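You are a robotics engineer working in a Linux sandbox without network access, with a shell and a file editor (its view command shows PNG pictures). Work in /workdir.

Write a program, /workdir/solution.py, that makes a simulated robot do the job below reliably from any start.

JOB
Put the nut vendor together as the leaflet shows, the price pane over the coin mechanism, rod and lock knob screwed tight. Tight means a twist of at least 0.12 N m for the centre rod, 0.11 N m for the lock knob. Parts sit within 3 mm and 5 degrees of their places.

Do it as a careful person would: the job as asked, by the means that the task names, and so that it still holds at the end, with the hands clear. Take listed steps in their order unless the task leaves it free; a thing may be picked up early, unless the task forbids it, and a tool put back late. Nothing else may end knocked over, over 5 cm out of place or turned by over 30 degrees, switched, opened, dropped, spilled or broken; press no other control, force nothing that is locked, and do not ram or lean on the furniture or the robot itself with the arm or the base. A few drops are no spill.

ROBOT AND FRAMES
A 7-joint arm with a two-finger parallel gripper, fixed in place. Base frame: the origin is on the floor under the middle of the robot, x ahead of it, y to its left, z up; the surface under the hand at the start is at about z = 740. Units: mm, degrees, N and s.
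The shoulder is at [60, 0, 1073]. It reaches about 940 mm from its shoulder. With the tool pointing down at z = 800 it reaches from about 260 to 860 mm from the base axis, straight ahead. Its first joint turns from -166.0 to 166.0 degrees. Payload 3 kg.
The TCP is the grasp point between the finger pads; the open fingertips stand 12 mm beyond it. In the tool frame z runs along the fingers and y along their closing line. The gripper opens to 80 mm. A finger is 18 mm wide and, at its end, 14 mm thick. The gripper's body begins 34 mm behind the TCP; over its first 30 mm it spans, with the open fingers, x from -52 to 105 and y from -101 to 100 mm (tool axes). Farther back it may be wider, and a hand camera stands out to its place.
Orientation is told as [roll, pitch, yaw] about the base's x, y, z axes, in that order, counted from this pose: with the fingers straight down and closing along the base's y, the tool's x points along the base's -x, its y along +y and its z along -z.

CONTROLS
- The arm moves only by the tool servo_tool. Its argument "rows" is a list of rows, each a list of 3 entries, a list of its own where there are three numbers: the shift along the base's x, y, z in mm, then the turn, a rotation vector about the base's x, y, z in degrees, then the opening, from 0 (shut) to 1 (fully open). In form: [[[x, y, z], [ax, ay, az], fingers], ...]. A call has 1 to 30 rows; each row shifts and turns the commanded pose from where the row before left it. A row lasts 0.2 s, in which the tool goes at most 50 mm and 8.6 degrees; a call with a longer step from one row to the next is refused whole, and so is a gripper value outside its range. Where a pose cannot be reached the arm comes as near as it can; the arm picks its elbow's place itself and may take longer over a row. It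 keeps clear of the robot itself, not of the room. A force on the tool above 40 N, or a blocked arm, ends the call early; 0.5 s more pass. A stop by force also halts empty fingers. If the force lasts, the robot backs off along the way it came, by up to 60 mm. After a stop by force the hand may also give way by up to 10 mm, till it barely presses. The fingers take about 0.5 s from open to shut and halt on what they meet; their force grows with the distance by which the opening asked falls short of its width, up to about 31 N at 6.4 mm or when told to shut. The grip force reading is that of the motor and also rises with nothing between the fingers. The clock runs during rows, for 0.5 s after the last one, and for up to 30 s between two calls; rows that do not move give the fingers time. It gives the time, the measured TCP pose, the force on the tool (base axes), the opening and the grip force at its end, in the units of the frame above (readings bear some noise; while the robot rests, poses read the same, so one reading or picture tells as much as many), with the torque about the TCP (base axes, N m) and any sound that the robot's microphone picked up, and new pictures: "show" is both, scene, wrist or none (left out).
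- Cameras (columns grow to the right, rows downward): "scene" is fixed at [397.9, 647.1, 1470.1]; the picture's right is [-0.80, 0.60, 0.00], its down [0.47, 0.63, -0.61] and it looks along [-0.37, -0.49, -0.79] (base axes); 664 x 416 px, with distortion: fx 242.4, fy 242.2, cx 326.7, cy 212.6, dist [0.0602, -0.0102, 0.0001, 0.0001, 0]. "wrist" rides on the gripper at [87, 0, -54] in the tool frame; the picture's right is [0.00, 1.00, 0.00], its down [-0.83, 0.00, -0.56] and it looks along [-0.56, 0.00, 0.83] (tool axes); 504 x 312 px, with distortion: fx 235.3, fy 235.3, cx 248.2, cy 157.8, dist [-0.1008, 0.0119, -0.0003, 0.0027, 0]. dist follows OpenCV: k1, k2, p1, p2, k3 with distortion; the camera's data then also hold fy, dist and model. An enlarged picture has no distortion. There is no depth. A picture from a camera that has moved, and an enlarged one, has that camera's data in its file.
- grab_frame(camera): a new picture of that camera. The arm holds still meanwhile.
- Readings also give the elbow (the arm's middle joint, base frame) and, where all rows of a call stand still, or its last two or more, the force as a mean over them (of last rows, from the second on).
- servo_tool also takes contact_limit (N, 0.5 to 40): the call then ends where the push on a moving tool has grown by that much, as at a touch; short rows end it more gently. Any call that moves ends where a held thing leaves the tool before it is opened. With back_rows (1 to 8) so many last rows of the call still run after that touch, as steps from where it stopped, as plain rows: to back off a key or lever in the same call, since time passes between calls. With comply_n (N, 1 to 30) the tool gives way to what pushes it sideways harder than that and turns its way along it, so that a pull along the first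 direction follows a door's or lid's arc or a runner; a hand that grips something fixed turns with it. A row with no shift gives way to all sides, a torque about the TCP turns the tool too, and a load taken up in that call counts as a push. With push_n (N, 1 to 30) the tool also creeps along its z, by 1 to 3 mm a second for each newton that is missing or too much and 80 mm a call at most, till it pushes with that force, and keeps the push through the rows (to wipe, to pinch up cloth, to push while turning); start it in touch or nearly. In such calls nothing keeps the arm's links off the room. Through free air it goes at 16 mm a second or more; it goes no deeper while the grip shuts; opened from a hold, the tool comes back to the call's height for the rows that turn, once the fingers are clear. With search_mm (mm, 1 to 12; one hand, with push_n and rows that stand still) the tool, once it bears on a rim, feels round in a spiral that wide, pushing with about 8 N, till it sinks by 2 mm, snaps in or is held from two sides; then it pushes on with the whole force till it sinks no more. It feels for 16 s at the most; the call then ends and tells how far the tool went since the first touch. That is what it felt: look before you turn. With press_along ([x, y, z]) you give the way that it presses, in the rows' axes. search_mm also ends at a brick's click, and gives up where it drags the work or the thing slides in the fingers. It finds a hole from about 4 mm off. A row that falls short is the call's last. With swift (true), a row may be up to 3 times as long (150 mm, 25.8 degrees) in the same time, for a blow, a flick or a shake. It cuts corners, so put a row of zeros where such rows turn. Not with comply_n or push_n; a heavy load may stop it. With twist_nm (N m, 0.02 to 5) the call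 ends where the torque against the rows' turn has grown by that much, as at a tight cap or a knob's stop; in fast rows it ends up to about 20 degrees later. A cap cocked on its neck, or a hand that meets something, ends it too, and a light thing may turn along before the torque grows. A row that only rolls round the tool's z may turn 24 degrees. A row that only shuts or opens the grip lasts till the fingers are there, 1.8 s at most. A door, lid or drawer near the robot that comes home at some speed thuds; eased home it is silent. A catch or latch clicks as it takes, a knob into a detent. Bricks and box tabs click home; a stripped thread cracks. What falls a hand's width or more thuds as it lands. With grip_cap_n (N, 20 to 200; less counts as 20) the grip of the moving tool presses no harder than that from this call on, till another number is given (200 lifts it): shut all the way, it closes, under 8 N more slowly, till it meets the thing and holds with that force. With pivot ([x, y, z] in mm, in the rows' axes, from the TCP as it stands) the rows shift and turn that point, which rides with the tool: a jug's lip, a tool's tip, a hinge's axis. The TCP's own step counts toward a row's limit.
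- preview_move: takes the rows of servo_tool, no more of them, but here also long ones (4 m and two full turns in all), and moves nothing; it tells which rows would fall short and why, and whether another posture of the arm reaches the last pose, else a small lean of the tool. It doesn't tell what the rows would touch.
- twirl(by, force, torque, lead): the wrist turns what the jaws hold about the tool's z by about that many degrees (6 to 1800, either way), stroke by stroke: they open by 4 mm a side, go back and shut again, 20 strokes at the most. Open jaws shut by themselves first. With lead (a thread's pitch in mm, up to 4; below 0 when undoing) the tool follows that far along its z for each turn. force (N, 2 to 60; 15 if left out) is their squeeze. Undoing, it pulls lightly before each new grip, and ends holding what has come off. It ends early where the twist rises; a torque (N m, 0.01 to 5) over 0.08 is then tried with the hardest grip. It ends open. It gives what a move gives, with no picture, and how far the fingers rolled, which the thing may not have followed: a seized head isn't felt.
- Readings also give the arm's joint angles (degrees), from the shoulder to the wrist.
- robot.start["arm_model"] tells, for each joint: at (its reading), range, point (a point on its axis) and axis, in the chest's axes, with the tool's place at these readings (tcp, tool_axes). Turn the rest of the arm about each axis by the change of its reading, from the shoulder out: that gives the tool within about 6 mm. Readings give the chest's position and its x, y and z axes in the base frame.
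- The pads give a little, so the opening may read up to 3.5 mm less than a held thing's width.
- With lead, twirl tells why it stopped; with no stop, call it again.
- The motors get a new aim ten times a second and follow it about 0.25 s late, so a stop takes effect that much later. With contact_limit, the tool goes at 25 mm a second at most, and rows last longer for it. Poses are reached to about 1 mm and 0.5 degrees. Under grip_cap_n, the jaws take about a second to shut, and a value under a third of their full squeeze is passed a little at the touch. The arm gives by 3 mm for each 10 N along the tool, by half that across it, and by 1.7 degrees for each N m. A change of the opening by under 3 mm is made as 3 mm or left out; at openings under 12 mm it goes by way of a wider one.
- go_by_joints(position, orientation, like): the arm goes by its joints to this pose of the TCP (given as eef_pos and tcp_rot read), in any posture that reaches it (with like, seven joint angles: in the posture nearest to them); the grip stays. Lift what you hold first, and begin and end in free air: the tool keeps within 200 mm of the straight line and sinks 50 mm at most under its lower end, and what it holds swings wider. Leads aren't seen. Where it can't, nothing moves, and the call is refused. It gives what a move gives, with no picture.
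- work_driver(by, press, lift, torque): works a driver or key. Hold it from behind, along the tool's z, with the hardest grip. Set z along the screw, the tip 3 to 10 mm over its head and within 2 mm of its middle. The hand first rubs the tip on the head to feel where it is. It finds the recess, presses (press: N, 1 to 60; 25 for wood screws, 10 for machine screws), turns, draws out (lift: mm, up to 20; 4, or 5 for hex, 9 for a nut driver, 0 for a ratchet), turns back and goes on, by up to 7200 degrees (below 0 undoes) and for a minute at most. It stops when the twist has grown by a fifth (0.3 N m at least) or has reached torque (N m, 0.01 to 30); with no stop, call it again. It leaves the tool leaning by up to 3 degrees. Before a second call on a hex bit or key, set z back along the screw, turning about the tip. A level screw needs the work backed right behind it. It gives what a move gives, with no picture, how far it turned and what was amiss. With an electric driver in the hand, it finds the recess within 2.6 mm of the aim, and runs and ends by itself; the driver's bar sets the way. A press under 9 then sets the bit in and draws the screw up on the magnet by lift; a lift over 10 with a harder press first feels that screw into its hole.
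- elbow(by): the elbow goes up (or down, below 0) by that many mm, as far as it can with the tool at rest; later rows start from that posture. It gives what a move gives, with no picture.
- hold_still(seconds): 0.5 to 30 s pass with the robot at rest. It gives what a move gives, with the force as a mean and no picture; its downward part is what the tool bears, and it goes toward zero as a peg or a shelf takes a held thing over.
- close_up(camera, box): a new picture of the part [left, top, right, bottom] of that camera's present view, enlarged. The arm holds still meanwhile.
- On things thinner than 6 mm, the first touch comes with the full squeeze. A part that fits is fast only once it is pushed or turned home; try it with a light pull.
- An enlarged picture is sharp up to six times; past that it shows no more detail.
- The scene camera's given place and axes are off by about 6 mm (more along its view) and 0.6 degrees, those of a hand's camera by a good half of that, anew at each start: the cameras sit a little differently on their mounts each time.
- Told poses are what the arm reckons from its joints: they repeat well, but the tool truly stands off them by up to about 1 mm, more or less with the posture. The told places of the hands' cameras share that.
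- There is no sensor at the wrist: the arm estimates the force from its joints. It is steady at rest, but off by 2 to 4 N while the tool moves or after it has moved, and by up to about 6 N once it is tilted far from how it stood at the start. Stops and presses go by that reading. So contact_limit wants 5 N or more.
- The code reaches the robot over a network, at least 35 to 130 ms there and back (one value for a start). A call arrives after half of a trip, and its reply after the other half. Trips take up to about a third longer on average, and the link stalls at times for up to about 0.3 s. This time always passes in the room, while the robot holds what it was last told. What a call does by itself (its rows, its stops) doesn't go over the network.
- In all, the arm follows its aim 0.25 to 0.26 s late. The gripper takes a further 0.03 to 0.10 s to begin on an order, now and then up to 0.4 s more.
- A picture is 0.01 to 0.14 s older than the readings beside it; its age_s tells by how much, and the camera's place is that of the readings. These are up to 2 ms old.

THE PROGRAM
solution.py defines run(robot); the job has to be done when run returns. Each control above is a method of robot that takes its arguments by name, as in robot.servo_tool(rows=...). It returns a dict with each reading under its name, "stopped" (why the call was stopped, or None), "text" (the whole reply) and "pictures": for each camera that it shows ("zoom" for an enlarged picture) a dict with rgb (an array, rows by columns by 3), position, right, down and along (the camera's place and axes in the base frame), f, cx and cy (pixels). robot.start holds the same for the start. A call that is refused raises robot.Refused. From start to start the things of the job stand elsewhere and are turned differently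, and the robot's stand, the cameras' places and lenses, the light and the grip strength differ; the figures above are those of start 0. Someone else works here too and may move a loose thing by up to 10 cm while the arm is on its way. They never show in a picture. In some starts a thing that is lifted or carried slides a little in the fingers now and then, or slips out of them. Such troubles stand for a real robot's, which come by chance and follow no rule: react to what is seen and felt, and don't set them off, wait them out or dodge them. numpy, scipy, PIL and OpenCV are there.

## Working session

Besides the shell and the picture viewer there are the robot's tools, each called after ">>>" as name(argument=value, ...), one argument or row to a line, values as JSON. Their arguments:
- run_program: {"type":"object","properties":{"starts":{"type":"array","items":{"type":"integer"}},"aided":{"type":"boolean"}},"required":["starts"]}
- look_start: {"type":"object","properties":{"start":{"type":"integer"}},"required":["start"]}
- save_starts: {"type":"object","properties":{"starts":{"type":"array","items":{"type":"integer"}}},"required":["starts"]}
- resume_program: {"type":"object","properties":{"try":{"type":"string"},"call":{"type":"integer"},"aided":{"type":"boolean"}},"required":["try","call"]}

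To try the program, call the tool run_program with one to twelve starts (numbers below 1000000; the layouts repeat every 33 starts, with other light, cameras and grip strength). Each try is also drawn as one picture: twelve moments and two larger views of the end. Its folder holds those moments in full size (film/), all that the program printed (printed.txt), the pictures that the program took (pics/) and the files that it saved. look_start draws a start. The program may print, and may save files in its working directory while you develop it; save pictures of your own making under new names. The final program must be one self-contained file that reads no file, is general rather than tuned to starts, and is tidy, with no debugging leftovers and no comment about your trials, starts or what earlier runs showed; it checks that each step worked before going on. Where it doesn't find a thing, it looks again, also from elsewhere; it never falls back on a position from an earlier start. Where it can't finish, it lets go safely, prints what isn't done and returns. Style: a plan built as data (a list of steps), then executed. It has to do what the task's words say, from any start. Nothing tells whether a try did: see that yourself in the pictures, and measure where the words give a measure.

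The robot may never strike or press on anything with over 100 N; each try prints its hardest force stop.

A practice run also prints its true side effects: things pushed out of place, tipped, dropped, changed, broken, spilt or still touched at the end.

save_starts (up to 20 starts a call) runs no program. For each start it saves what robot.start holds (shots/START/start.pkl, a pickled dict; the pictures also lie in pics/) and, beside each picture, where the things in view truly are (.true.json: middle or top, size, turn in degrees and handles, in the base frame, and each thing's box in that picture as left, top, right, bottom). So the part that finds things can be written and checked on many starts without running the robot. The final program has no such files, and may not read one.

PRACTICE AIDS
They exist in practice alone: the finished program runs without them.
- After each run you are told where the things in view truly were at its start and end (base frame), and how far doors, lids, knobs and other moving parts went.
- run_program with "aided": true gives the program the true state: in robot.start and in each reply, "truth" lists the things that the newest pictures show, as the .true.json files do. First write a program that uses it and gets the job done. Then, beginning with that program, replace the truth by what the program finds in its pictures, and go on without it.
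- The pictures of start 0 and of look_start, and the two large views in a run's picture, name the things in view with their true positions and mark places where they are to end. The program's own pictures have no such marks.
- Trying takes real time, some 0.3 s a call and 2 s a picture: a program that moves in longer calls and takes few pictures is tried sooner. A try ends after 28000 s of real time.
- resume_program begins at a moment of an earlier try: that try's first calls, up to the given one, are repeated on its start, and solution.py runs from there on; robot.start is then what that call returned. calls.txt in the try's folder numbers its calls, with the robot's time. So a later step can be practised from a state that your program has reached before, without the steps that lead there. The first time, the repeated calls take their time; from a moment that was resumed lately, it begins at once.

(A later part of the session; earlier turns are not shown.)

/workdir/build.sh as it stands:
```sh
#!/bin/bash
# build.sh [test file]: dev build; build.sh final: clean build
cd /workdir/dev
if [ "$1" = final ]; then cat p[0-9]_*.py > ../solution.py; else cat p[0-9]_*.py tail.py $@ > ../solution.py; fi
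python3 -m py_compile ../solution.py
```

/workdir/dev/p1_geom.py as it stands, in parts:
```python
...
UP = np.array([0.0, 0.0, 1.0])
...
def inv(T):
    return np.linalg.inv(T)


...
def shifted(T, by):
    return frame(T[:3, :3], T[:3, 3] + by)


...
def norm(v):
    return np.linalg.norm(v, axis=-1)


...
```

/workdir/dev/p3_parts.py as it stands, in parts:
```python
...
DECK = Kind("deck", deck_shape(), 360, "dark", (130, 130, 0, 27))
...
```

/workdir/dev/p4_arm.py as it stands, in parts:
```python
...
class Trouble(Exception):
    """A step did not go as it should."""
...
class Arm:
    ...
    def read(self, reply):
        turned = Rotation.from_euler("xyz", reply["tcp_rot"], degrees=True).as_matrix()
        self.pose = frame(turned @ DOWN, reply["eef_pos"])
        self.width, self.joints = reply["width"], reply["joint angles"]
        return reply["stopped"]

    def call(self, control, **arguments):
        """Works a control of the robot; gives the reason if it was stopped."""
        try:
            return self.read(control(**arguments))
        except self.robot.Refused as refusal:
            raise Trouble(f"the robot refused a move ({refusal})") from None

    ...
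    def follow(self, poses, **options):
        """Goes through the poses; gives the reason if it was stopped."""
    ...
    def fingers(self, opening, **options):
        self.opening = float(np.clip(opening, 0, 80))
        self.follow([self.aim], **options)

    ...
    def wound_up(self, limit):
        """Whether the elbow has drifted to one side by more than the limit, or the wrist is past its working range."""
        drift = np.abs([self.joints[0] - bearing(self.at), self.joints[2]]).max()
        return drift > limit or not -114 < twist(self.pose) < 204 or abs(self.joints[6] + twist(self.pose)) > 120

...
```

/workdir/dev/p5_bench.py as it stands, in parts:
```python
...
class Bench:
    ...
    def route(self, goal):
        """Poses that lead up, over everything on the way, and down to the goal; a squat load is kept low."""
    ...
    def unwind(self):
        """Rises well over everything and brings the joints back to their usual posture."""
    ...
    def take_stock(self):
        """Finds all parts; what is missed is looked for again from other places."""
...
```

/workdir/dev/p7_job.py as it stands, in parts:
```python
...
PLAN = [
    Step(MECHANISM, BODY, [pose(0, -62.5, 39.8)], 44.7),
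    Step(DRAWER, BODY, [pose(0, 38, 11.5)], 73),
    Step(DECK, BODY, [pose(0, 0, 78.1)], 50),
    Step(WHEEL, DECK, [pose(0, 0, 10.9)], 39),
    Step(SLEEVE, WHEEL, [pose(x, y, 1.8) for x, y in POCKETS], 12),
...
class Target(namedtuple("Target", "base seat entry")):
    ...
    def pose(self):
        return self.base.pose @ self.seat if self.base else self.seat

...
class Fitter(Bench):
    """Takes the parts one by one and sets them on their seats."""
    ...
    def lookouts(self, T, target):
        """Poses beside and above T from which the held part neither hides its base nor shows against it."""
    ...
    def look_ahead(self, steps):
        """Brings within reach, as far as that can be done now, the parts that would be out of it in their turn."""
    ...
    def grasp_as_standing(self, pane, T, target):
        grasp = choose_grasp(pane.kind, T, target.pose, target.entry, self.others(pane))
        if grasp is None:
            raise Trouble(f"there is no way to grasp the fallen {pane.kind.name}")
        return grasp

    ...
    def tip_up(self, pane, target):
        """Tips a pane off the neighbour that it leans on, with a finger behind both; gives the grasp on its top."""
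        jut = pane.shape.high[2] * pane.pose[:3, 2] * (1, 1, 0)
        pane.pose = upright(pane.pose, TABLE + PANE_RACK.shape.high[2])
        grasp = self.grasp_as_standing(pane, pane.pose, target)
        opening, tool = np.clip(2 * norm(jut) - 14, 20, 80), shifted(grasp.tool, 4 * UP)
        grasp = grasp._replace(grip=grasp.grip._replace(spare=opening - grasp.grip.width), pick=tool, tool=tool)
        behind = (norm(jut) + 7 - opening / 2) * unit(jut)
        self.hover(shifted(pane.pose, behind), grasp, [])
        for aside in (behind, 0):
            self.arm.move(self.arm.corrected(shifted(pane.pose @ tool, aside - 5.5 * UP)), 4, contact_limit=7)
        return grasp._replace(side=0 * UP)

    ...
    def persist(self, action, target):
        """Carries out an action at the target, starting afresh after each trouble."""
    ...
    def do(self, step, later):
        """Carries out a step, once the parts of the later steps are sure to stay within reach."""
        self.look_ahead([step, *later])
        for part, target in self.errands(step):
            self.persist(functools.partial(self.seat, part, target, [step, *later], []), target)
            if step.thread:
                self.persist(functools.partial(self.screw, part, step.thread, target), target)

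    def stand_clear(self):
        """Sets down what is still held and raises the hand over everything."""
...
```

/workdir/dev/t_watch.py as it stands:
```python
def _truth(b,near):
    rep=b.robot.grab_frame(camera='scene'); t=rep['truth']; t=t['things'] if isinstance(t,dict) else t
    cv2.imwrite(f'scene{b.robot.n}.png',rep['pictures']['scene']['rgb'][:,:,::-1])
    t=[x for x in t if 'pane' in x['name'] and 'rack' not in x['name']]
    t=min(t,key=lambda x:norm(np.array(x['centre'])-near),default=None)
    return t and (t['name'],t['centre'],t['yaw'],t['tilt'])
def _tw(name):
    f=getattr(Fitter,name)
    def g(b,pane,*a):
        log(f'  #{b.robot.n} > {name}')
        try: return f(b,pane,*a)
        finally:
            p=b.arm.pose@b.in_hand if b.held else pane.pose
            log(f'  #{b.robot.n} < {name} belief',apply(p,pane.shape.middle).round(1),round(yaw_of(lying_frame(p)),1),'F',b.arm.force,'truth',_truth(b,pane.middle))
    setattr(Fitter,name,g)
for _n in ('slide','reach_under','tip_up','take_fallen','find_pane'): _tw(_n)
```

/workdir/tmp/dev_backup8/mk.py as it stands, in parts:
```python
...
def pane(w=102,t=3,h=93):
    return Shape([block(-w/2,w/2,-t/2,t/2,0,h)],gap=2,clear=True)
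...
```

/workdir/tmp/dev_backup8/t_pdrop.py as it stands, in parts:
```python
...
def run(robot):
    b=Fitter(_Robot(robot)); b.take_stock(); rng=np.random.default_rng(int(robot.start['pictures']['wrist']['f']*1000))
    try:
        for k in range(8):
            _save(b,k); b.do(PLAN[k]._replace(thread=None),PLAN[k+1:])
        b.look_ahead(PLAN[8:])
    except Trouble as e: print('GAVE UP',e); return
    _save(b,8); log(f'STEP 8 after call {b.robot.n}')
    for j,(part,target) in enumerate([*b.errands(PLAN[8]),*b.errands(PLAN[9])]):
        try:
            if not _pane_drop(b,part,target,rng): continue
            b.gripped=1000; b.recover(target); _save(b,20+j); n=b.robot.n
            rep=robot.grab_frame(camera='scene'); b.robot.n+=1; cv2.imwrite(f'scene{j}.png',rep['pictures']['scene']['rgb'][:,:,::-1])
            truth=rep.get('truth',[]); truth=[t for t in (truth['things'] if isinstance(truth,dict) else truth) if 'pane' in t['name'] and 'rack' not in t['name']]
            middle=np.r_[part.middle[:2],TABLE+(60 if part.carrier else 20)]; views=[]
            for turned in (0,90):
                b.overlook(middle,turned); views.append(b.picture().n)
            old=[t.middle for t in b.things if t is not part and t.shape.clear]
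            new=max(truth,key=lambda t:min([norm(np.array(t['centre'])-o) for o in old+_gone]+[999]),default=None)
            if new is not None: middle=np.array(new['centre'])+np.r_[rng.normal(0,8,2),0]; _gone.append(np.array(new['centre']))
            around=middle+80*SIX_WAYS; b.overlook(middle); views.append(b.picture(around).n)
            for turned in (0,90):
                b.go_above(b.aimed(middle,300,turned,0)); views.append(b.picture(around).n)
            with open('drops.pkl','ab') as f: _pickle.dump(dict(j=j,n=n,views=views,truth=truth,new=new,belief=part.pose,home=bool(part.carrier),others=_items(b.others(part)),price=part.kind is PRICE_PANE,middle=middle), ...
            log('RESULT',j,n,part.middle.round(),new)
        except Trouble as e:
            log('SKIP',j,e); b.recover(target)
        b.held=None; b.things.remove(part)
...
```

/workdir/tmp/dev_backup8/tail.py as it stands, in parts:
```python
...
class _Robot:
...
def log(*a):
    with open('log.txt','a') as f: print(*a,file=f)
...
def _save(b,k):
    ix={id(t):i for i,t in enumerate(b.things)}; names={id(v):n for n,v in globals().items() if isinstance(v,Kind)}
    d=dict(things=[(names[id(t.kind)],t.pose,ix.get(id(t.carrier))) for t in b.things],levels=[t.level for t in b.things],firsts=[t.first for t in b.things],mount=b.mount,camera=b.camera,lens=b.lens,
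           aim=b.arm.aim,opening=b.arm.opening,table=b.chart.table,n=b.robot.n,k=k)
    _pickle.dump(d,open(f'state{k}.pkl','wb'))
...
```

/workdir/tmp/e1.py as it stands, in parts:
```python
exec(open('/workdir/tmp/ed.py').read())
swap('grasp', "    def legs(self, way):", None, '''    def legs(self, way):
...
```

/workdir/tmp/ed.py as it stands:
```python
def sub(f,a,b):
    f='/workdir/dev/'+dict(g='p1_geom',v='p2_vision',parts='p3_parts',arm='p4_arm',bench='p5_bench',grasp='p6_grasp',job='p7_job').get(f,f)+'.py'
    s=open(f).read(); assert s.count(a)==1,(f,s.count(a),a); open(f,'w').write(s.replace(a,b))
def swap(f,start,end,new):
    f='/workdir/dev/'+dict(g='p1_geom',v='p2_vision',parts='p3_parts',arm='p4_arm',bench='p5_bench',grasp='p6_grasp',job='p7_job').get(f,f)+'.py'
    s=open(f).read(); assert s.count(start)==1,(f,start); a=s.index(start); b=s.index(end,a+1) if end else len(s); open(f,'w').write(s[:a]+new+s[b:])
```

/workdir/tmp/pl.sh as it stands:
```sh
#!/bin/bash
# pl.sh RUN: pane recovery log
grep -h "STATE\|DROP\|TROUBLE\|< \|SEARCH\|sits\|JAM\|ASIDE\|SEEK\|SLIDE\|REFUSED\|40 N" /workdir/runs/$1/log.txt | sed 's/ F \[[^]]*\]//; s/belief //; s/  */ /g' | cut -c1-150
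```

```bash
cd /workdir && cat tmp/slips.py | head -30; python3 tmp/slips.py 037 039 043 044 2>&1 | cut -c1-170 | tail -40; cat dev/t_job.py
```

```text
import sys,re,os,glob
for d in sorted(sum((glob.glob(f'runs/{a}_start*') for a in sys.argv[1:]),[])):
  if not os.path.exists(d+'/arm.txt'): continue
  L=open(d+'/arm.txt').read().split('\n')
  last=None
  for i,l in enumerate(L):
    m=re.match(r'(\d+) ([\d.]+) (\S+) (\S+) (\d+) at\[(.*?)\].* w([\d.]+)',l)
    if not m: continue
    at=[float(x) for x in m[6].split(',')]
    if m[3] in('close_on/fingers','take/fingers'): last=(int(m[1]),float(m[2]),at,float(m[7]))
    if 'held thing left' in l:
        print(d[5:],m[1],m[3],'w',last[3],'dt',round(float(m[2])-last[1],1),'d',[round(a-b) for a,b in zip(at,last[2])],re.search(r'row \d+',l)[0],'of',m[5],l.split('left the')[1][:150])
037_start10 84 insert/travel w 3.5 dt 3.8 d [14, 17, 101] row 6 of 14  tool; the commanded pose is now the measured one
037_start10 314 shift/move w 13.6 dt 1.6 d [0, 0, 20] row 6 of 7  tool; the commanded pose is now the measured one
037_start18 125 shift/move w 21.2 dt 1.4 d [0, 0, 15] row 5 of 7  tool; the commanded pose is now the measured one
037_start18 382 shift/move w 2.6 dt 1.6 d [0, 0, 22] row 6 of 7  tool; the commanded pose is now the measured one
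037_start6 493 shift/move w 39.7 dt 2.1 d [1, -1, 25] row 7 of 7  tool; the commanded pose is now the measured one
039_start10 89 insert/travel w 3.5 dt 3.8 d [12, 13, 98] row 6 of 14  tool; the commanded pose is now the measured one
039_start10 395 insert/travel w 2.4 dt 3.2 d [0, 0, 95] row 4 of 15  tool; the commanded pose is now the measured one
039_start34 150 insert/travel w 26.2 dt 4.1 d [61, 10, 73] row 7 of 18  tool; the commanded pose is now the measured one
039_start34 232 shift/move w 3.5 dt 2.2 d [0, 0, 25] row 7 of 7  tool; the commanded pose is now the measured one
039_start34 363 insert/travel w 13.4 dt 5.0 d [-78, 94, 52] row 9 of 30  tool; the commanded pose is now the measured one
039_start37 327 shift/move w 13.5 dt 2.3 d [0, 0, 25] row 7 of 7  tool; the commanded pose is now the measured one
039_start43 137 shift/move w 21.1 dt 1.6 d [0, 0, 18] row 6 of 7  tool; the commanded pose is now the measured one
039_start43 488 insert/travel w 39.6 dt 5.8 d [200, -215, 218] row 15 of 22  tool; the commanded pose is now the measured one
039_start43 526 insert/travel w 27.4 dt 6.7 d [-16, 137, 170] row 10 of 18  tool; the commanded pose is now the measured one
039_start51 101 shift/move w 3.3 dt 2.1 d [0, 0, 25] row 7 of 7  tool; the commanded pose is now the measured one
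039_start51 414 insert/travel w 2.2 dt 4.8 d [-4, 25, 110] row 10 of 30  tool; the commanded pose is now the measured one
043_start76 151 insert/travel w 21.1 dt 3.6 d [-1, 0, 121] row 5 of 16  tool; the commanded pose is now the measured one
043_start76 404 insert/travel w 2.3 dt 3.5 d [0, 0, 117] row 4 of 22  tool; the commanded pose is now the measured one
043_start77 172 insert/travel w 25.5 dt 4.5 d [214, -25, 145] row 10 of 15  tool; the commanded pose is now the measured one
043_start77 469 g/insert w 2.5 dt 9.3 d [-112, 145, 213] row 4 of 9  tool; the commanded pose is now the measured one
043_start78 124 insert/travel w 3.5 dt 4.4 d [-3, 50, 86] row 7 of 16  tool; the commanded pose is now the measured one
043_start79 474 shift/move w 39.8 dt 1.8 d [0, 0, 19] row 6 of 7  tool; the commanded pose is now the measured one
043_start80 124 shift/move w 3.4 dt 2.1 d [0, 0, 25] row 7 of 7  tool; the commanded pose is now the measured one
043_start83 104 insert/travel w 3.3 dt 8.3 d [-152, 441, 146] row 29 of 30  tool; the commanded pose is now the measured one
043_start85 214 shift/move w 3.3 dt 2.4 d [0, 0, 25] row 7 of 7  tool; the commanded pose is now the measured one
044_start1 61 insert/travel w 8.2 dt 7.8 d [-107, -50, 108] row 24 of 30  tool; the commanded pose is now the measured one
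044_start6 99 insert/travel w 3.5 dt 4.1 d [36, 75, 105] row 8 of 14  tool; the commanded pose is now the measured one
def run(robot):
    b=None
    try:
        if robot.start.get('clock',0)<0.5:
            b=Fitter(_Robot(robot)); b.take_stock(); k0=0
            log('mount',b.mount[:3,3].round(2),turn_between(np.eye(4),b.mount).round(2))
        else: b,k0=_restore(robot)
        for k in range(k0,min(len(PLAN),int(open('/workdir/last.txt').read()))):
            _save(b,k); log(f'STEP {k} {PLAN[k].kind.name} after call {b.robot.n} clock {b.robot.clock:.0f} real {_time.time()-_T0:.0f}')
            b.do(PLAN[k],PLAN[k+1:])
        _save(b,k+1); print('END after call',b.robot.n,'real',round(_time.time()-_T0))
    except Trouble as e: print('GAVE UP at step',k if b.chart and 'k' in dir() else None,e)
    b.stand_clear()
    try:
        t=b.all(BODY)[0]
        b.travel(within_reach(b.aimed(t.middle+(0,0,60),430,0,-5))); cv2.imwrite('end.png',b.picture(np.vstack([t.corners,t.corners+(0,0,120)]),5).rgb[:,:,::-1])
    except Exception as e: print('no end view',e)
```

```bash
cd /workdir && python3 - <<'EOF'
exec(open('/workdir/tmp/ed.py').read())
sub('job','grasp = self.grasp_as_standing(pane, pane.pose, target)\n','grasp = self.grasp_as_standing(pane, shifted(pane.pose, 4 * UP), target)\n')
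EOF
cat > dev/t_inject.py <<'EOF'
_ins=Fitter.insert
def _insert(b,target,turned,early,offset):
    part,a=b.held,b.arm
    if part.shape.clear and target.base.kind is DECK and part in b.todrop:
        b.todrop.remove(part)
        above=shifted(target.pose@pose(yaw=turned),(target.entry+20)*UP)@inv(b.in_hand)
        if a.wound_up(80): b.unwind()
        poses=b.route(b.lookouts(above,target)[0])
        s=25+np.cumsum(norm(np.diff([a.aim[:3,3]]+[p[:3,3] for p in poses],axis=0)))
        dist=min(75+b.rng.exponential(110),s[-1])
        k=min(int(np.searchsorted(s,dist)),len(poses)-1); poses=(poses+[poses[-1]]*3)[:k+2]
        if k>26: a.follow(poses[:k-20]); poses=poses[k-20:]; k=20
        rows=a.rows(poses)
        for r in rows[k:]: r[2]=9/80
        a.call(b.robot.servo_tool,rows=rows); a.aim=a.pose; a.opening=9; a.follow([a.aim]*2); a.fingers(0)
        log('DROP',part.kind.name,'after',round(dist),'of',round(s[-1]),'moved',(poses[k][:3,3]-(b.home.pose@b.grasp.tool)[:3,3]).round(),'call',b.robot.n)
        b.dropped=True
        raise Trouble('injected drop')
    return _ins(b,target,turned,early,offset)
Fitter.insert=_insert
_rec=Fitter.recover
def _recover(b,target):
    part=b.held; _rec(b,target)
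    if b.dropped:
        b.dropped=False; b.count+=1; _save(b,40+b.count); log('STATE',40+b.count,'after call',b.robot.n,'astray',b.things.index(part),'truth',_truth(b,part.middle))
Fitter.recover=_recover
def run(robot):
    b=Fitter(_Robot(robot)); b.dropped=False; b.count=0; b.todrop=[]; b.take_stock(); b.rng=np.random.default_rng(int(robot.start['pictures']['wrist']['f']*1000)+1)
    try:
        for k in range(8):
            _save(b,k); b.do(PLAN[k]._replace(thread=None),PLAN[k+1:])
        b.look_ahead(PLAN[8:])
    except Trouble as e: print('GAVE UP',e); return
    _save(b,8); log(f'STEP 8 after call {b.robot.n}')
    errands=[*b.errands(PLAN[8]),*b.errands(PLAN[9])]; b.todrop=[errands[k][0] for k in (0,2,3)]
    for j,(part,target) in enumerate(errands):
        try: b.persist(functools.partial(b.seat,part,target,[],[]),target); print('OK',j,end='; '); log('STATE DONE',j,b.robot.n)
        except Trouble as e: print('GAVE UP',j,e); b.stand_clear(); break
EOF
./build.sh t_watch.py t_inject.py
```

```text
(no output)
```

>>> run_program(
  starts=[33,35,38,39,42,45,46,50,51,57],
  aided=true,
)

```text
start 33: the program ran to its end; ended at 1110 s after 566 calls; force stops 0; side effects: none; picture: runs/049_start33/film.png
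truly, at the start (base frame, mm): coin drawer middle [486.0, 70.0, 775.0], turned 26.0 degrees; coin mechanism middle [433.0, 140.0, 762.0], turned 10.0 degrees; hopper deck middle [479.0, 472.0, 761.0], turned 42.0 degrees; portion wheel middle [345.0, 214.0, 752.0], turned 84.0 degrees; portion sleeve middle [262.0, 326.0, 750.0], turned 3.0 degrees; portion sleeve middle [184.0, 451.0, 750.0], turned 163.0 degrees; portion sleeve middle [439.0, 605.0, 750.0], turned -40.0 degrees; chute cover middle [307.0, 405.0, 750.0], turned -18.0 degrees; corner post middle [755.0, -18.0, 800.0], turned -76.0 degrees; corner post middle [769.0, -72.0, 800.0], turned -76.0 degrees; corner post middle [804.0, -6.0, 800.0], turned -76.0 degrees; corner post middle [817.0, -60.0, 800.0], turned -76.0 degrees; clear pane middle [792.0, 310.0, 791.0], turned -25.0 degrees; clear pane middle [777.0, 278.0, 791.0], turned -25.0 degrees; clear pane middle [762.0, 245.0, 791.0], turned -25.0 degrees; price pane middle [746.0, 212.0, 791.0], turned -25.0 degrees
truly, at the end (base frame, mm): coin mechanism middle [486.0, 217.0, 802.0], turned -45.0 degrees; hopper deck middle [530.0, 262.0, 840.0], turned -45.0 degrees; portion wheel middle [530.0, 262.0, 841.0], turned 75.0 degrees; portion sleeve middle [549.0, 281.0, 841.0], turned -33.0 degrees; portion sleeve middle [537.0, 237.0, 841.0], turned 158.0 degrees; portion sleeve middle [505.0, 269.0, 841.0], turned -105.0 degrees; chute cover middle [516.0, 249.0, 863.0], turned -45.0 degrees; corner post middle [607.0, 262.0, 884.0], turned -44.0 degrees; corner post middle [530.0, 340.0, 884.0], turned -44.0 degrees; corner post middle [530.0, 185.0, 884.0], turned -46.0 degrees; corner post middle [453.0, 263.0, 884.0], turned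 -45.0 degrees; clear pane middle [702.0, 397.0, 741.0], turned 12.0 degrees; clear pane middle [569.0, 223.0, 891.0], turned 45.0 degrees; clear pane middle [570.0, 301.0, 891.0], turned -45.0 degrees; price pane middle [492.0, 224.0, 891.0], turned -45.0 degrees; vendor lid middle [284.0, 633.0, 751.0], turned -28.0 degrees
OK 0; OK 1; OK 2; GAVE UP 3 the clear pane does not get to the table's edge

start 35: the program ran to its end; ended at 1318 s after 631 calls; force stops 0; side effects: none; picture: runs/049_start35/film.png
truly, at the start (base frame, mm): coin drawer middle [844.0, 381.0, 775.0], turned -62.0 degrees; coin mechanism middle [641.0, -45.0, 762.0], turned -2.0 degrees; hopper deck middle [501.0, 476.0, 761.0], turned -144.0 degrees; portion wheel middle [326.0, 302.0, 752.0], turned 50.0 degrees; portion sleeve middle [348.0, 465.0, 750.0], turned -132.0 degrees; portion sleeve middle [163.0, 446.0, 750.0], turned -113.0 degrees; portion sleeve middle [150.0, 560.0, 750.0], turned -8.0 degrees; chute cover middle [264.0, 409.0, 750.0], turned 56.0 degrees; corner post middle [791.0, 0.0, 800.0], turned -26.0 degrees; corner post middle [841.0, -24.0, 800.0], turned -26.0 degrees; corner post middle [812.0, 45.0, 800.0], turned -26.0 degrees; corner post middle [863.0, 21.0, 800.0], turned -26.0 degrees; clear pane middle [734.0, 184.0, 791.0], turned -43.0 degrees; clear pane middle [710.0, 157.0, 791.0], turned -43.0 degrees; clear pane middle [685.0, 131.0, 791.0], turned -43.0 degrees; price pane middle [660.0, 105.0, 791.0], turned -43.0 degrees
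truly, at the end (base frame, mm): coin mechanism middle [521.0, 253.0, 802.0], turned -45.0 degrees; hopper deck middle [566.0, 297.0, 840.0], turned -45.0 degrees; portion wheel middle [566.0, 297.0, 841.0], turned 76.0 degrees; portion sleeve middle [573.0, 272.0, 841.0], turned -120.0 degrees; portion sleeve middle [584.0, 316.0, 841.0], turned -146.0 degrees; portion sleeve middle [541.0, 304.0, 841.0], turned -89.0 degrees; chute cover middle [552.0, 284.0, 863.0], turned -44.0 degrees; corner post middle [643.0, 297.0, 884.0], turned 45.0 degrees; corner post middle [566.0, 220.0, 884.0], turned 45.0 degrees; corner post middle [566.0, 374.0, 884.0], turned 45.0 degrees; corner post middle [489.0, 297.0, 884.0], turned -135.0 degrees; clear pane middle [776.0, 284.0, 741.0], turned -54.0 degrees; clear pane middle [604.0, 258.0, 891.0], turned -135.0 degrees; clear pane middle [605.0, 335.0, 891.0], turned 135.0 degrees; price pane middle [527.0, 259.0, 891.0], turned -46.0 degrees; vendor lid middle [322.0, 610.0, 751.0], turned -158.0 degrees
OK 0; OK 1; OK 2; GAVE UP 3 the clear pane does not get to the table's edge

start 38: the program ran to its end; ended at 1376 s after 852 calls; force stops 0; side effects: none; picture: runs/049_start38/film.png
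truly, at the start (base frame, mm): coin drawer middle [738.0, -199.0, 775.0], turned 87.0 degrees; coin mechanism middle [348.0, -289.0, 762.0], turned 126.0 degrees; hopper deck middle [498.0, 288.0, 761.0], turned -155.0 degrees; portion wheel middle [328.0, -58.0, 752.0], turned 31.0 degrees; portion sleeve middle [445.0, 487.0, 750.0], turned -147.0 degrees; portion sleeve middle [435.0, 579.0, 750.0], turned 82.0 degrees; portion sleeve middle [296.0, 627.0, 750.0], turned -165.0 degrees; chute cover middle [348.0, 412.0, 750.0], turned 25.0 degrees; corner post middle [505.0, -225.0, 800.0], turned -93.0 degrees; corner post middle [502.0, -281.0, 800.0], turned -93.0 degrees; corner post middle [555.0, -228.0, 800.0], turned -93.0 degrees; corner post middle [552.0, -284.0, 800.0], turned -93.0 degrees; clear pane middle [593.0, -70.0, 791.0], turned -95.0 degrees; clear pane middle [557.0, -67.0, 791.0], turned -95.0 degrees; clear pane middle [521.0, -64.0, 791.0], turned -95.0 degrees; price pane middle [486.0, -61.0, 791.0], turned -95.0 degrees
truly, at the end (base frame, mm): coin mechanism middle [397.0, 110.0, 802.0], turned -89.0 degrees; hopper deck middle [460.0, 110.0, 840.0], turned -89.0 degrees; portion wheel middle [460.0, 110.0, 841.0], turned 31.0 degrees; portion sleeve middle [486.0, 111.0, 841.0], turned 164.0 degrees; portion sleeve middle [448.0, 87.0, 841.0], turned 64.0 degrees; chute cover middle [441.0, 110.0, 863.0], turned -89.0 degrees; corner post middle [514.0, 165.0, 884.0], turned -90.0 degrees; corner post middle [515.0, 56.0, 884.0], turned -89.0 degrees; corner post middle [405.0, 164.0, 884.0], turned -90.0 degrees; corner post middle [406.0, 55.0, 884.0], turned -89.0 degrees; clear pane middle [593.0, -70.0, 791.0], turned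 -95.0 degrees; clear pane middle [538.0, -66.0, 761.0], turned -96.0 degrees; clear pane middle [514.0, 110.0, 891.0], turned 91.0 degrees; price pane middle [405.0, 109.0, 891.0], turned -90.0 degrees; vendor lid middle [570.0, 541.0, 751.0], turned 168.0 degrees; centre rod middle [460.0, 110.0, 917.0], turned -60.0 degrees
OK 0; OK 1; GAVE UP 2 the fingers did not close on the clear pane

start 39: the program ran to its end; ended at 1571 s after 725 calls; force stops 0; side effects: none; picture: runs/049_start39/film.png
truly, at the start (base frame, mm): coin drawer middle [431.0, -363.0, 775.0], turned -55.0 degrees; coin mechanism middle [319.0, -450.0, 762.0], turned -32.0 degrees; hopper deck middle [591.0, 53.0, 761.0], turned 179.0 degrees; portion wheel middle [303.0, -227.0, 752.0], turned 6.0 degrees; portion sleeve middle [437.0, 14.0, 750.0], turned -106.0 degrees; portion sleeve middle [392.0, 124.0, 750.0], turned 16.0 degrees; portion sleeve middle [404.0, 200.0, 750.0], turned 123.0 degrees; chute cover middle [278.0, 322.0, 750.0], turned 171.0 degrees; corner post middle [510.0, -493.0, 800.0], turned -92.0 degrees; corner post middle [508.0, -549.0, 800.0], turned -92.0 degrees; corner post middle [560.0, -495.0, 800.0], turned -92.0 degrees; corner post middle [558.0, -551.0, 800.0], turned -92.0 degrees; clear pane middle [668.0, -332.0, 791.0], turned -96.0 degrees; clear pane middle [632.0, -328.0, 791.0], turned -96.0 degrees; clear pane middle [596.0, -325.0, 791.0], turned -96.0 degrees; price pane middle [560.0, -321.0, 791.0], turned -96.0 degrees
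truly, at the end (base frame, mm): coin mechanism middle [397.0, -140.0, 802.0], turned -90.0 degrees; hopper deck middle [461.0, -140.0, 840.0], turned -90.0 degrees; portion wheel middle [460.0, -140.0, 841.0], turned 30.0 degrees; portion sleeve middle [448.0, -164.0, 841.0], turned -20.0 degrees; portion sleeve middle [486.0, -140.0, 841.0], turned -22.0 degrees; portion sleeve middle [447.0, -118.0, 841.0], turned 53.0 degrees; chute cover middle [441.0, -140.0, 863.0], turned -90.0 degrees; corner post middle [515.0, -195.0, 884.0], turned 0.0 degrees; corner post middle [406.0, -194.0, 884.0], turned 0.0 degrees; corner post middle [515.0, -85.0, 884.0], turned -90.0 degrees; corner post middle [406.0, -86.0, 884.0], turned 0.0 degrees; clear pane middle [461.0, -85.0, 891.0], turned 0.0 degrees; clear pane middle [461.0, -194.0, 891.0], turned 180.0 degrees; clear pane middle [515.0, -140.0, 891.0], turned 90.0 degrees; price pane middle [406.0, -140.0, 891.0], turned 90.0 degrees; vendor lid middle [562.0, 280.0, 751.0], turned -171.0 degrees
OK 0; OK 1; OK 2; OK 3;

start 42: the program ran to its end; ended at 1608 s after 791 calls; force stops 0; side effects: none; picture: runs/049_start42/film.png
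truly, at the start (base frame, mm): coin drawer middle [627.0, 27.0, 775.0], turned 21.0 degrees; coin mechanism middle [490.0, 99.0, 762.0], turned 9.0 degrees; hopper deck middle [258.0, 646.0, 761.0], turned -147.0 degrees; portion wheel middle [154.0, 524.0, 752.0], turned 116.0 degrees; portion sleeve middle [79.0, 479.0, 750.0], turned 111.0 degrees; portion sleeve middle [-9.0, 564.0, 750.0], turned -41.0 degrees; portion sleeve middle [-53.0, 680.0, 750.0], turned 164.0 degrees; chute cover middle [-47.0, 826.0, 750.0], turned -36.0 degrees; corner post middle [693.0, 357.0, 800.0], turned -58.0 degrees; corner post middle [722.0, 309.0, 800.0], turned -58.0 degrees; corner post middle [735.0, 383.0, 800.0], turned -58.0 degrees; corner post middle [765.0, 336.0, 800.0], turned -58.0 degrees; clear pane middle [568.0, 421.0, 791.0], turned -47.0 degrees; clear pane middle [541.0, 397.0, 791.0], turned -47.0 degrees; clear pane middle [515.0, 373.0, 791.0], turned -47.0 degrees; price pane middle [488.0, 348.0, 791.0], turned -47.0 degrees
truly, at the end (base frame, mm): coin mechanism middle [273.0, 429.0, 802.0], turned -45.0 degrees; hopper deck middle [318.0, 475.0, 840.0], turned -45.0 degrees; portion wheel middle [317.0, 474.0, 841.0], turned 75.0 degrees; portion sleeve middle [336.0, 492.0, 841.0], turned 86.0 degrees; portion sleeve middle [292.0, 481.0, 841.0], turned -111.0 degrees; portion sleeve middle [324.0, 449.0, 841.0], turned 170.0 degrees; chute cover middle [304.0, 461.0, 863.0], turned -45.0 degrees; corner post middle [318.0, 551.0, 884.0], turned -45.0 degrees; corner post middle [395.0, 474.0, 884.0], turned -45.0 degrees; corner post middle [241.0, 475.0, 884.0], turned -45.0 degrees; corner post middle [318.0, 398.0, 884.0], turned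 -45.0 degrees; clear pane middle [356.0, 436.0, 891.0], turned -136.0 degrees; clear pane middle [280.0, 513.0, 891.0], turned -135.0 degrees; clear pane middle [356.0, 513.0, 891.0], turned 135.0 degrees; price pane middle [279.0, 436.0, 891.0], turned -45.0 degrees; vendor lid middle [114.0, 763.0, 751.0], turned 19.0 degrees
OK 0; OK 1; OK 2; OK 3;

start 45: the program ran to its end; ended at 2443 s after 1402 calls; force stops 0; side effects: none; picture: runs/049_start45/film.png
truly, at the start (base frame, mm): coin drawer middle [394.0, -662.0, 775.0], turned 170.0 degrees; coin mechanism middle [56.0, -827.0, 762.0], turned -161.0 degrees; hopper deck middle [516.0, -373.0, 761.0], turned 96.0 degrees; portion wheel middle [259.0, -148.0, 752.0], turned 164.0 degrees; portion sleeve middle [156.0, -257.0, 750.0], turned -119.0 degrees; portion sleeve middle [425.0, 19.0, 750.0], turned 2.0 degrees; portion sleeve middle [366.0, -19.0, 750.0], turned -57.0 degrees; chute cover middle [450.0, -117.0, 750.0], turned -57.0 degrees; corner post middle [55.0, -617.0, 800.0], turned -133.0 degrees; corner post middle [17.0, -658.0, 800.0], turned -133.0 degrees; corner post middle [92.0, -651.0, 800.0], turned -133.0 degrees; corner post middle [53.0, -692.0, 800.0], turned -133.0 degrees; clear pane middle [205.0, -560.0, 791.0], turned -129.0 degrees; clear pane middle [177.0, -537.0, 791.0], turned -129.0 degrees; clear pane middle [149.0, -514.0, 791.0], turned -129.0 degrees; price pane middle [121.0, -492.0, 791.0], turned -129.0 degrees
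truly, at the end (base frame, mm): coin mechanism middle [217.0, -344.0, 802.0], turned -135.0 degrees; hopper deck middle [262.0, -389.0, 840.0], turned -135.0 degrees; portion wheel middle [262.0, -389.0, 841.0], turned 105.0 degrees; portion sleeve middle [280.0, -407.0, 841.0], turned -124.0 degrees; portion sleeve middle [268.0, -364.0, 841.0], turned -119.0 degrees; portion sleeve middle [237.0, -396.0, 841.0], turned -47.0 degrees; chute cover middle [249.0, -375.0, 863.0], turned -135.0 degrees; corner post middle [262.0, -466.0, 884.0], turned -45.0 degrees; corner post middle [185.0, -390.0, 884.0], turned -45.0 degrees; corner post middle [339.0, -389.0, 884.0], turned -135.0 degrees; corner post middle [262.0, -312.0, 884.0], turned -45.0 degrees; clear pane middle [301.0, -351.0, 891.0], turned 135.0 degrees; clear pane middle [224.0, -428.0, 891.0], turned -45.0 degrees; clear pane middle [301.0, -428.0, 891.0], turned 44.0 degrees; price pane middle [224.0, -350.0, 891.0], turned -135.0 degrees; vendor lid middle [593.0, -176.0, 751.0], turned -136.0 degrees
OK 0; OK 1; OK 2; OK 3;

start 46: the program ran to its end; ended at 1193 s after 593 calls; force stops 0; side effects: none; picture: runs/049_start46/film.png
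truly, at the start (base frame, mm): coin drawer middle [536.0, 5.0, 775.0], turned -39.0 degrees; coin mechanism middle [774.0, -243.0, 762.0], turned -179.0 degrees; hopper deck middle [634.0, 393.0, 761.0], turned -43.0 degrees; portion wheel middle [383.0, 139.0, 752.0], turned 63.0 degrees; portion sleeve middle [189.0, 461.0, 750.0], turned 101.0 degrees; portion sleeve middle [374.0, 258.0, 750.0], turned -179.0 degrees; portion sleeve middle [580.0, 496.0, 750.0], turned 52.0 degrees; chute cover middle [234.0, 391.0, 750.0], turned 60.0 degrees; corner post middle [796.0, -45.0, 800.0], turned -69.0 degrees; corner post middle [816.0, -98.0, 800.0], turned -69.0 degrees; corner post middle [843.0, -28.0, 800.0], turned -69.0 degrees; corner post middle [863.0, -80.0, 800.0], turned -69.0 degrees; clear pane middle [768.0, 138.0, 791.0], turned -57.0 degrees; clear pane middle [738.0, 119.0, 791.0], turned -57.0 degrees; clear pane middle [708.0, 99.0, 791.0], turned -57.0 degrees; price pane middle [678.0, 79.0, 791.0], turned -57.0 degrees
truly, at the end (base frame, mm): coin mechanism middle [521.0, 182.0, 802.0], turned -45.0 degrees; hopper deck middle [566.0, 227.0, 840.0], turned -45.0 degrees; portion wheel middle [566.0, 226.0, 841.0], turned 75.0 degrees; portion sleeve middle [573.0, 201.0, 841.0], turned 127.0 degrees; portion sleeve middle [585.0, 244.0, 841.0], turned 162.0 degrees; portion sleeve middle [541.0, 233.0, 841.0], turned -19.0 degrees; chute cover middle [552.0, 213.0, 863.0], turned -45.0 degrees; corner post middle [643.0, 227.0, 884.0], turned -45.0 degrees; corner post middle [566.0, 304.0, 884.0], turned -46.0 degrees; corner post middle [566.0, 149.0, 884.0], turned -45.0 degrees; corner post middle [489.0, 227.0, 884.0], turned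 -45.0 degrees; clear pane middle [682.0, 169.0, 760.0], turned -49.0 degrees; clear pane middle [604.0, 187.0, 891.0], turned -135.0 degrees; clear pane middle [604.0, 265.0, 891.0], turned 135.0 degrees; price pane middle [528.0, 188.0, 891.0], turned 135.0 degrees; vendor lid middle [295.0, 554.0, 751.0], turned 71.0 degrees
OK 0; OK 1; OK 2; GAVE UP 3 the clear pane does not get to the table's edge

start 50: the program ran to its end; ended at 2287 s after 913 calls; force stops 0; side effects: none; picture: runs/049_start50/film.png
truly, at the start (base frame, mm): coin drawer middle [642.0, -156.0, 775.0], turned -167.0 degrees; coin mechanism middle [921.0, 79.0, 762.0], turned 112.0 degrees; hopper deck middle [375.0, 435.0, 761.0], turned -176.0 degrees; portion wheel middle [592.0, 381.0, 752.0], turned 74.0 degrees; portion sleeve middle [290.0, 328.0, 750.0], turned -105.0 degrees; portion sleeve middle [250.0, 239.0, 750.0], turned -142.0 degrees; portion sleeve middle [64.0, 454.0, 750.0], turned 149.0 degrees; chute cover middle [194.0, 344.0, 750.0], turned 39.0 degrees; corner post middle [732.0, 9.0, 800.0], turned -57.0 degrees; corner post middle [762.0, -39.0, 800.0], turned -57.0 degrees; corner post middle [774.0, 36.0, 800.0], turned -57.0 degrees; corner post middle [804.0, -12.0, 800.0], turned -57.0 degrees; clear pane middle [630.0, 166.0, 791.0], turned -46.0 degrees; clear pane middle [604.0, 141.0, 791.0], turned -46.0 degrees; clear pane middle [578.0, 116.0, 791.0], turned -46.0 degrees; price pane middle [552.0, 91.0, 791.0], turned -46.0 degrees
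truly, at the end (base frame, mm): coin mechanism middle [415.0, 218.0, 802.0], turned -45.0 degrees; hopper deck middle [460.0, 262.0, 840.0], turned -45.0 degrees; portion wheel middle [460.0, 262.0, 841.0], turned 75.0 degrees; portion sleeve middle [467.0, 237.0, 841.0], turned -49.0 degrees; portion sleeve middle [478.0, 281.0, 841.0], turned -162.0 degrees; portion sleeve middle [435.0, 270.0, 841.0], turned 35.0 degrees; chute cover middle [446.0, 249.0, 863.0], turned -45.0 degrees; corner post middle [537.0, 262.0, 884.0], turned -45.0 degrees; corner post middle [460.0, 339.0, 884.0], turned -45.0 degrees; corner post middle [460.0, 185.0, 884.0], turned -45.0 degrees; corner post middle [383.0, 263.0, 884.0], turned -45.0 degrees; clear pane middle [630.0, 166.0, 791.0], turned -46.0 degrees; clear pane middle [604.0, 141.0, 791.0], turned -46.0 degrees; clear pane middle [537.0, 222.0, 784.0], turned 45.0 degrees; price pane middle [421.0, 225.0, 891.0], turned -45.0 degrees; vendor lid middle [196.0, 648.0, 751.0], turned 58.0 degrees
OK 0; GAVE UP 1 the clear pane does not get to the table's edge

start 51: the program ran to its end; ended at 2019 s after 876 calls; force stops 0; side effects: none; picture: runs/049_start51/film.png
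truly, at the start (base frame, mm): coin drawer middle [433.0, 202.0, 775.0], turned 111.0 degrees; coin mechanism middle [681.0, -7.0, 762.0], turned -105.0 degrees; hopper deck middle [395.0, 516.0, 761.0], turned -104.0 degrees; portion wheel middle [326.0, 344.0, 752.0], turned 104.0 degrees; portion sleeve middle [224.0, 633.0, 750.0], turned 102.0 degrees; portion sleeve middle [182.0, 695.0, 750.0], turned 81.0 degrees; portion sleeve middle [164.0, 607.0, 750.0], turned 109.0 degrees; chute cover middle [234.0, 469.0, 750.0], turned 63.0 degrees; corner post middle [796.0, 125.0, 800.0], turned -51.0 degrees; corner post middle [831.0, 81.0, 800.0], turned -51.0 degrees; corner post middle [835.0, 156.0, 800.0], turned -51.0 degrees; corner post middle [870.0, 112.0, 800.0], turned -51.0 degrees; clear pane middle [715.0, 267.0, 791.0], turned -42.0 degrees; clear pane middle [691.0, 240.0, 791.0], turned -42.0 degrees; clear pane middle [667.0, 213.0, 791.0], turned -42.0 degrees; price pane middle [643.0, 186.0, 791.0], turned -42.0 degrees
truly, at the end (base frame, mm): coin mechanism middle [485.0, 288.0, 802.0], turned -45.0 degrees; hopper deck middle [531.0, 333.0, 840.0], turned -45.0 degrees; portion wheel middle [531.0, 333.0, 841.0], turned 74.0 degrees; portion sleeve middle [537.0, 308.0, 841.0], turned 97.0 degrees; portion sleeve middle [506.0, 340.0, 841.0], turned 10.0 degrees; portion sleeve middle [549.0, 351.0, 841.0], turned 59.0 degrees; chute cover middle [517.0, 319.0, 863.0], turned -45.0 degrees; corner post middle [608.0, 333.0, 884.0], turned -45.0 degrees; corner post middle [531.0, 410.0, 884.0], turned -45.0 degrees; corner post middle [531.0, 256.0, 884.0], turned -45.0 degrees; corner post middle [454.0, 332.0, 884.0], turned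 -46.0 degrees; clear pane middle [570.0, 294.0, 891.0], turned 45.0 degrees; clear pane middle [569.0, 371.0, 891.0], turned 135.0 degrees; price pane middle [492.0, 294.0, 891.0], turned -45.0 degrees; vendor lid middle [321.0, 708.0, 751.0], turned 41.0 degrees; centre rod middle [530.0, 332.0, 917.0], turned -14.0 degrees
OK 0; OK 1; OK 2; GAVE UP 3 the clear pane does not get to the table's edge

start 57: the program ran to its end; ended at 1331 s after 594 calls; force stops 0; side effects: none; picture: runs/049_start57/film.png
truly, at the start (base frame, mm): coin drawer middle [581.0, 116.0, 775.0], turned -112.0 degrees; coin mechanism middle [820.0, -49.0, 762.0], turned 49.0 degrees; hopper deck middle [519.0, 538.0, 761.0], turned 58.0 degrees; portion wheel middle [407.0, 436.0, 752.0], turned 99.0 degrees; portion sleeve middle [168.0, 569.0, 750.0], turned 155.0 degrees; portion sleeve middle [284.0, 375.0, 750.0], turned -140.0 degrees; portion sleeve middle [234.0, 502.0, 750.0], turned 46.0 degrees; chute cover middle [409.0, 225.0, 750.0], turned -33.0 degrees; corner post middle [871.0, 156.0, 800.0], turned -50.0 degrees; corner post middle [907.0, 113.0, 800.0], turned -50.0 degrees; corner post middle [909.0, 188.0, 800.0], turned -50.0 degrees; corner post middle [945.0, 145.0, 800.0], turned -50.0 degrees; clear pane middle [778.0, 295.0, 791.0], turned -18.0 degrees; clear pane middle [766.0, 260.0, 791.0], turned -18.0 degrees; clear pane middle [755.0, 226.0, 791.0], turned -18.0 degrees; price pane middle [744.0, 192.0, 791.0], turned -18.0 degrees
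truly, at the end (base frame, mm): coin mechanism middle [522.0, 252.0, 802.0], turned -45.0 degrees; hopper deck middle [566.0, 298.0, 840.0], turned -45.0 degrees; portion wheel middle [566.0, 297.0, 841.0], turned 75.0 degrees; portion sleeve middle [541.0, 304.0, 841.0], turned 57.0 degrees; portion sleeve middle [585.0, 316.0, 841.0], turned -160.0 degrees; portion sleeve middle [573.0, 272.0, 841.0], turned 41.0 degrees; chute cover middle [552.0, 284.0, 863.0], turned -46.0 degrees; corner post middle [643.0, 297.0, 884.0], turned -45.0 degrees; corner post middle [566.0, 375.0, 884.0], turned -45.0 degrees; corner post middle [566.0, 220.0, 884.0], turned -45.0 degrees; corner post middle [489.0, 298.0, 884.0], turned -135.0 degrees; clear pane middle [789.0, 405.0, 741.0], turned -44.0 degrees; clear pane middle [605.0, 259.0, 891.0], turned 45.0 degrees; clear pane middle [605.0, 335.0, 891.0], turned 135.0 degrees; price pane middle [527.0, 259.0, 891.0], turned -45.0 degrees; vendor lid middle [343.0, 640.0, 751.0], turned -20.0 degrees
OK 0; OK 1; OK 2; GAVE UP 3 the clear pane does not get to the table's edge
```

```bash
cd /workdir; for s in 33 35 38 39 42 46 57; do echo "== $s"; tmp/pl.sh 049_start$s | sed -n '/STATE 41/,$p' | grep -v "^ *[0-9]* sits\|sits True\|injected\|SEARCH\|< slide\|< take_f\|< reach\|< tip" | sed "s/'clear pane', //; s/'price pane', /P /; s/\.0//g" | head -16; done
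```

```text
== 33
STATE 41 after call 350 astray 11 truth (P [744, 208, 791], -25, 5)
 #363 < find_pane [744.2 210.6 791.4] 97.8 truth (P [744, 208, 791], -25, 5)
STATE DONE 0 390
STATE DONE 1 419
DROP clear pane after 152 of 407 moved [ -0. -1. 176.] call 427
STATE 42 after call 429 astray 13 truth ([779, 278, 791], -25, 5)
 #442 < find_pane [774.8 276.1 791.4] 85.8 truth ([779, 278, 791], -25, 5)
STATE DONE 2 474
DROP clear pane after 283 of 549 moved [-81. 21. 214.] call 482
STATE 43 after call 484 astray 14 truth ([702, 397, 741], 12, 90)
 #495 < find_pane [700.4 397.2 742.1] 12.2 truth ([702, 397, 741], 12, 90)
TROUBLE the clear pane does not get to the table's edge
 #511 < find_pane [700.7 397.1 742.2] 12.1 truth ([702, 397, 741], 12, 90)
TROUBLE the clear pane does not get to the table's edge
 #527 < find_pane [700.3 397.2 743.5] -167.7 truth ([702, 397, 741], 12, 90)
TROUBLE the clear pane does not get to the table's edge
== 35
STATE 41 after call 354 astray 11 truth (P [658, 100, 791], -43, 5)
 #367 < find_pane [659. 102.5 791.8] -75.1 truth (P [658, 100, 791], -43, 5)
STATE DONE 0 398
STATE DONE 1 435
DROP clear pane after 152 of 345 moved [ -0. 0. 172.] call 444
STATE 42 after call 446 astray 13 truth ([707, 157, 799], -43, 9)
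 #482 < find_pane [708.7 155.2 791.6] -37.8 truth ([707, 157, 799], -43, 9)
 #517 insert JAM left 72.1 off(0, 0) F[2.3 0.8 1.2]
STATE DONE 2 539
DROP clear pane after 283 of 547 moved [-37. 43. 245.] call 547
STATE 43 after call 549 astray 14 truth ([776, 284, 741], -54, 90)
 #560 < find_pane [776.6 282.9 741.9] -54.2 truth ([776, 284, 741], -54, 90)
TROUBLE the clear pane does not get to the table's edge
 #576 < find_pane [776.6 283. 741.8] 125.8 truth ([776, 284, 741], -54, 90)
TROUBLE the clear pane does not get to the table's edge
 #592 < find_pane [776.6 283.1 741.8] -54.2 truth ([776, 284, 741], -54, 90)
== 38
STATE 41 after call 487 astray 11 truth (P [485, -61, 792], -95, 2)
 #500 < find_pane [482.6 -61.6 792. ] -110.4 truth (P [485, -61, 792], -95, 2)
 #529 insert JAM left 86.4 off(0, 0) F[-1.1 3.1 2.2]
STATE DONE 0 552
STATE DONE 1 592
DROP clear pane after 152 of 525 moved [ 1. 0. 176.] call 601
STATE 42 after call 603 astray 13 truth ([538, -66, 761], -96, 90)
 #638 < find_pane [555.4 -67.3 791.6] -76.5 truth ([538, -66, 761], -96, 90)
TROUBLE the fingers did not close on the clear pane
 #689 < find_pane [554.8 -66.9 791.4] 159.6 truth ([538, -66, 761], -96, 90)
TROUBLE the fingers did not close on the clear pane
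 #740 < find_pane [554.6 -66.9 791.4] -122.3 truth ([538, -66, 761], -96, 90)
TROUBLE the fingers did not close on the clear pane
 #791 < find_pane [554.7 -67. 791.4] 22.6 truth ([538, -66, 761], -96, 90)
TROUBLE the fingers did not close on the clear pane
 #842 < find_pane [554.6 -66.9 791.3] 160.5 truth ([538, -66, 761], -96, 90)
== 39
STATE 41 after call 386 astray 11 truth (P [561, -322, 791], -96, 5)
 #399 < find_pane [ 557.9 -322.4 791.9] -117.5 truth (P [561, -322, 791], -96, 5)
STATE DONE 0 427
 #456 insert JAM left 90.9 off(0, 0) F[-0.4 1.6 -2.5]
STATE DONE 1 488
DROP clear pane after 152 of 397 moved [ 0. 0. 176.] call 497
STATE 42 after call 499 astray 13 truth ([668, -332, 791], -96, 2)
 #510 < find_pane [ 523.2 -441.9 756.4] 68.9 truth ([524, -440, 755], 68, 86)
TROUBLE the clear pane does not get to the table's edge
 #589 < find_pane [ 311.5 -406.3 742. ] 88.8 truth ([312, -405, 741], 89, 90)
 #631 insert JAM left 6.3 off(0, 0) F[-0.3 0. -0.1]
STATE DONE 2 635
DROP clear pane after 283 of 588 moved [-30. 86. 213.] call 643
STATE 43 after call 645 astray 14 truth ([515, -140, 891], 91, 0)
 #656 < find_pane [579. -59.5 743.3] -73.8 truth ([579, -58, 741], 106, 90)
 #721 insert JAM left 3.5 off(0, 0) F[-0.3 1.2 -1.1]
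== 42
STATE 41 after call 344 astray 11 truth (P [484, 345, 791], -47, 5)
 #357 < find_pane [486.1 346.9 791.8] -161.3 truth (P [484, 345, 791], -47, 5)
STATE DONE 0 383
 #410 insert JAM left 88.5 off(0, 0) F[ 0.3 -2.5 -0.6]
 #436 insert JAM left 87.8 off(0, 0) F[ 0. -1. -0.7]
 #463 insert JAM left 85.4 off(0.8, 0) F[-0.5 -1. -0.9]
 #480 insert JAM left 8.7 off(-0.8, 0) F[-2. -1.1 -0.1]
STATE DONE 1 484
DROP clear pane after 152 of 576 moved [ 0. 1. 172.] call 493
STATE 42 after call 495 astray 13 truth ([542, 393, 799], -47, 9)
 #534 < find_pane [538.7 395.8 791.3] -24.8 truth ([542, 393, 799], -47, 9)
 #570 insert JAM left 71.8 off(0, 0) F[-1.4 0.6 -2.4]
 #591 insert JAM left 3.4 off(0, 0) F[-1.5 -2.4 5.8]
STATE DONE 2 595
DROP clear pane after 283 of 426 moved [-41. 0. 245.] call 603
STATE 43 after call 605 astray 12 truth ([457, 413, 759], -29, 85)
== 46
STATE 41 after call 355 astray 11 truth (P [673, 77, 791], -57, 5)
 #368 < find_pane [676.2 77.2 791.8] -49.3 truth (P [673, 77, 791], -57, 5)
STATE DONE 0 402
STATE DONE 1 431
DROP clear pane after 152 of 321 moved [ 0. 0. 176.] call 441
STATE 42 after call 443 astray 14 truth ([740, 118, 791], -57, 5)
 #456 < find_pane [736. 117.1 791.8] -106.8 truth ([740, 118, 791], -57, 5)
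STATE DONE 2 489
DROP clear pane after 283 of 594 moved [-41. 37. 245.] call 497
STATE 43 after call 499 astray 13 truth ([682, 169, 760], -49, 89)
 #516 < find_pane [681.5 169.3 759.4] 130.6 truth ([682, 169, 760], -49, 89)
TROUBLE the clear pane does not get to the table's edge
 #532 < find_pane [681.6 169.2 759.5] 131 truth ([682, 169, 760], -49, 89)
TROUBLE the clear pane does not get to the table's edge
 #548 < find_pane [681.6 169.2 759.2] 130.6 truth ([682, 169, 760], -49, 89)
TROUBLE the clear pane does not get to the table's edge
== 57
STATE 41 after call 342 astray 11 truth (P [744, 193, 791], -18, 5)
 #363 < find_pane [743.2 189.5 791.7] -69.2 truth (P [744, 193, 791], -18, 5)
STATE DONE 0 390
STATE DONE 1 417
DROP clear pane after 152 of 346 moved [ 1. 0. 177.] call 425
STATE 42 after call 427 astray 13 truth ([768, 258, 791], -18, 0)
 #469 < find_pane [765.9 257.8 791.7] -67.3 truth ([768, 258, 791], -18, 0)
STATE DONE 2 501
DROP clear pane after 283 of 570 moved [-37. 19. 245.] call 510
STATE 43 after call 512 astray 12 truth ([789, 405, 741], -44, 90)
 #523 < find_pane [789.4 404.1 742.2] 136.2 truth ([789, 405, 741], -44, 90)
TROUBLE the clear pane does not get to the table's edge
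 #539 < find_pane [789.2 404.3 742.6] 136.2 truth ([789, 405, 741], -44, 90)
TROUBLE the clear pane does not get to the table's edge
 #555 < find_pane [789.2 404.3 743.4] 136.2 truth ([789, 405, 741], -44, 90)
TROUBLE the clear pane does not get to the table's edge
```

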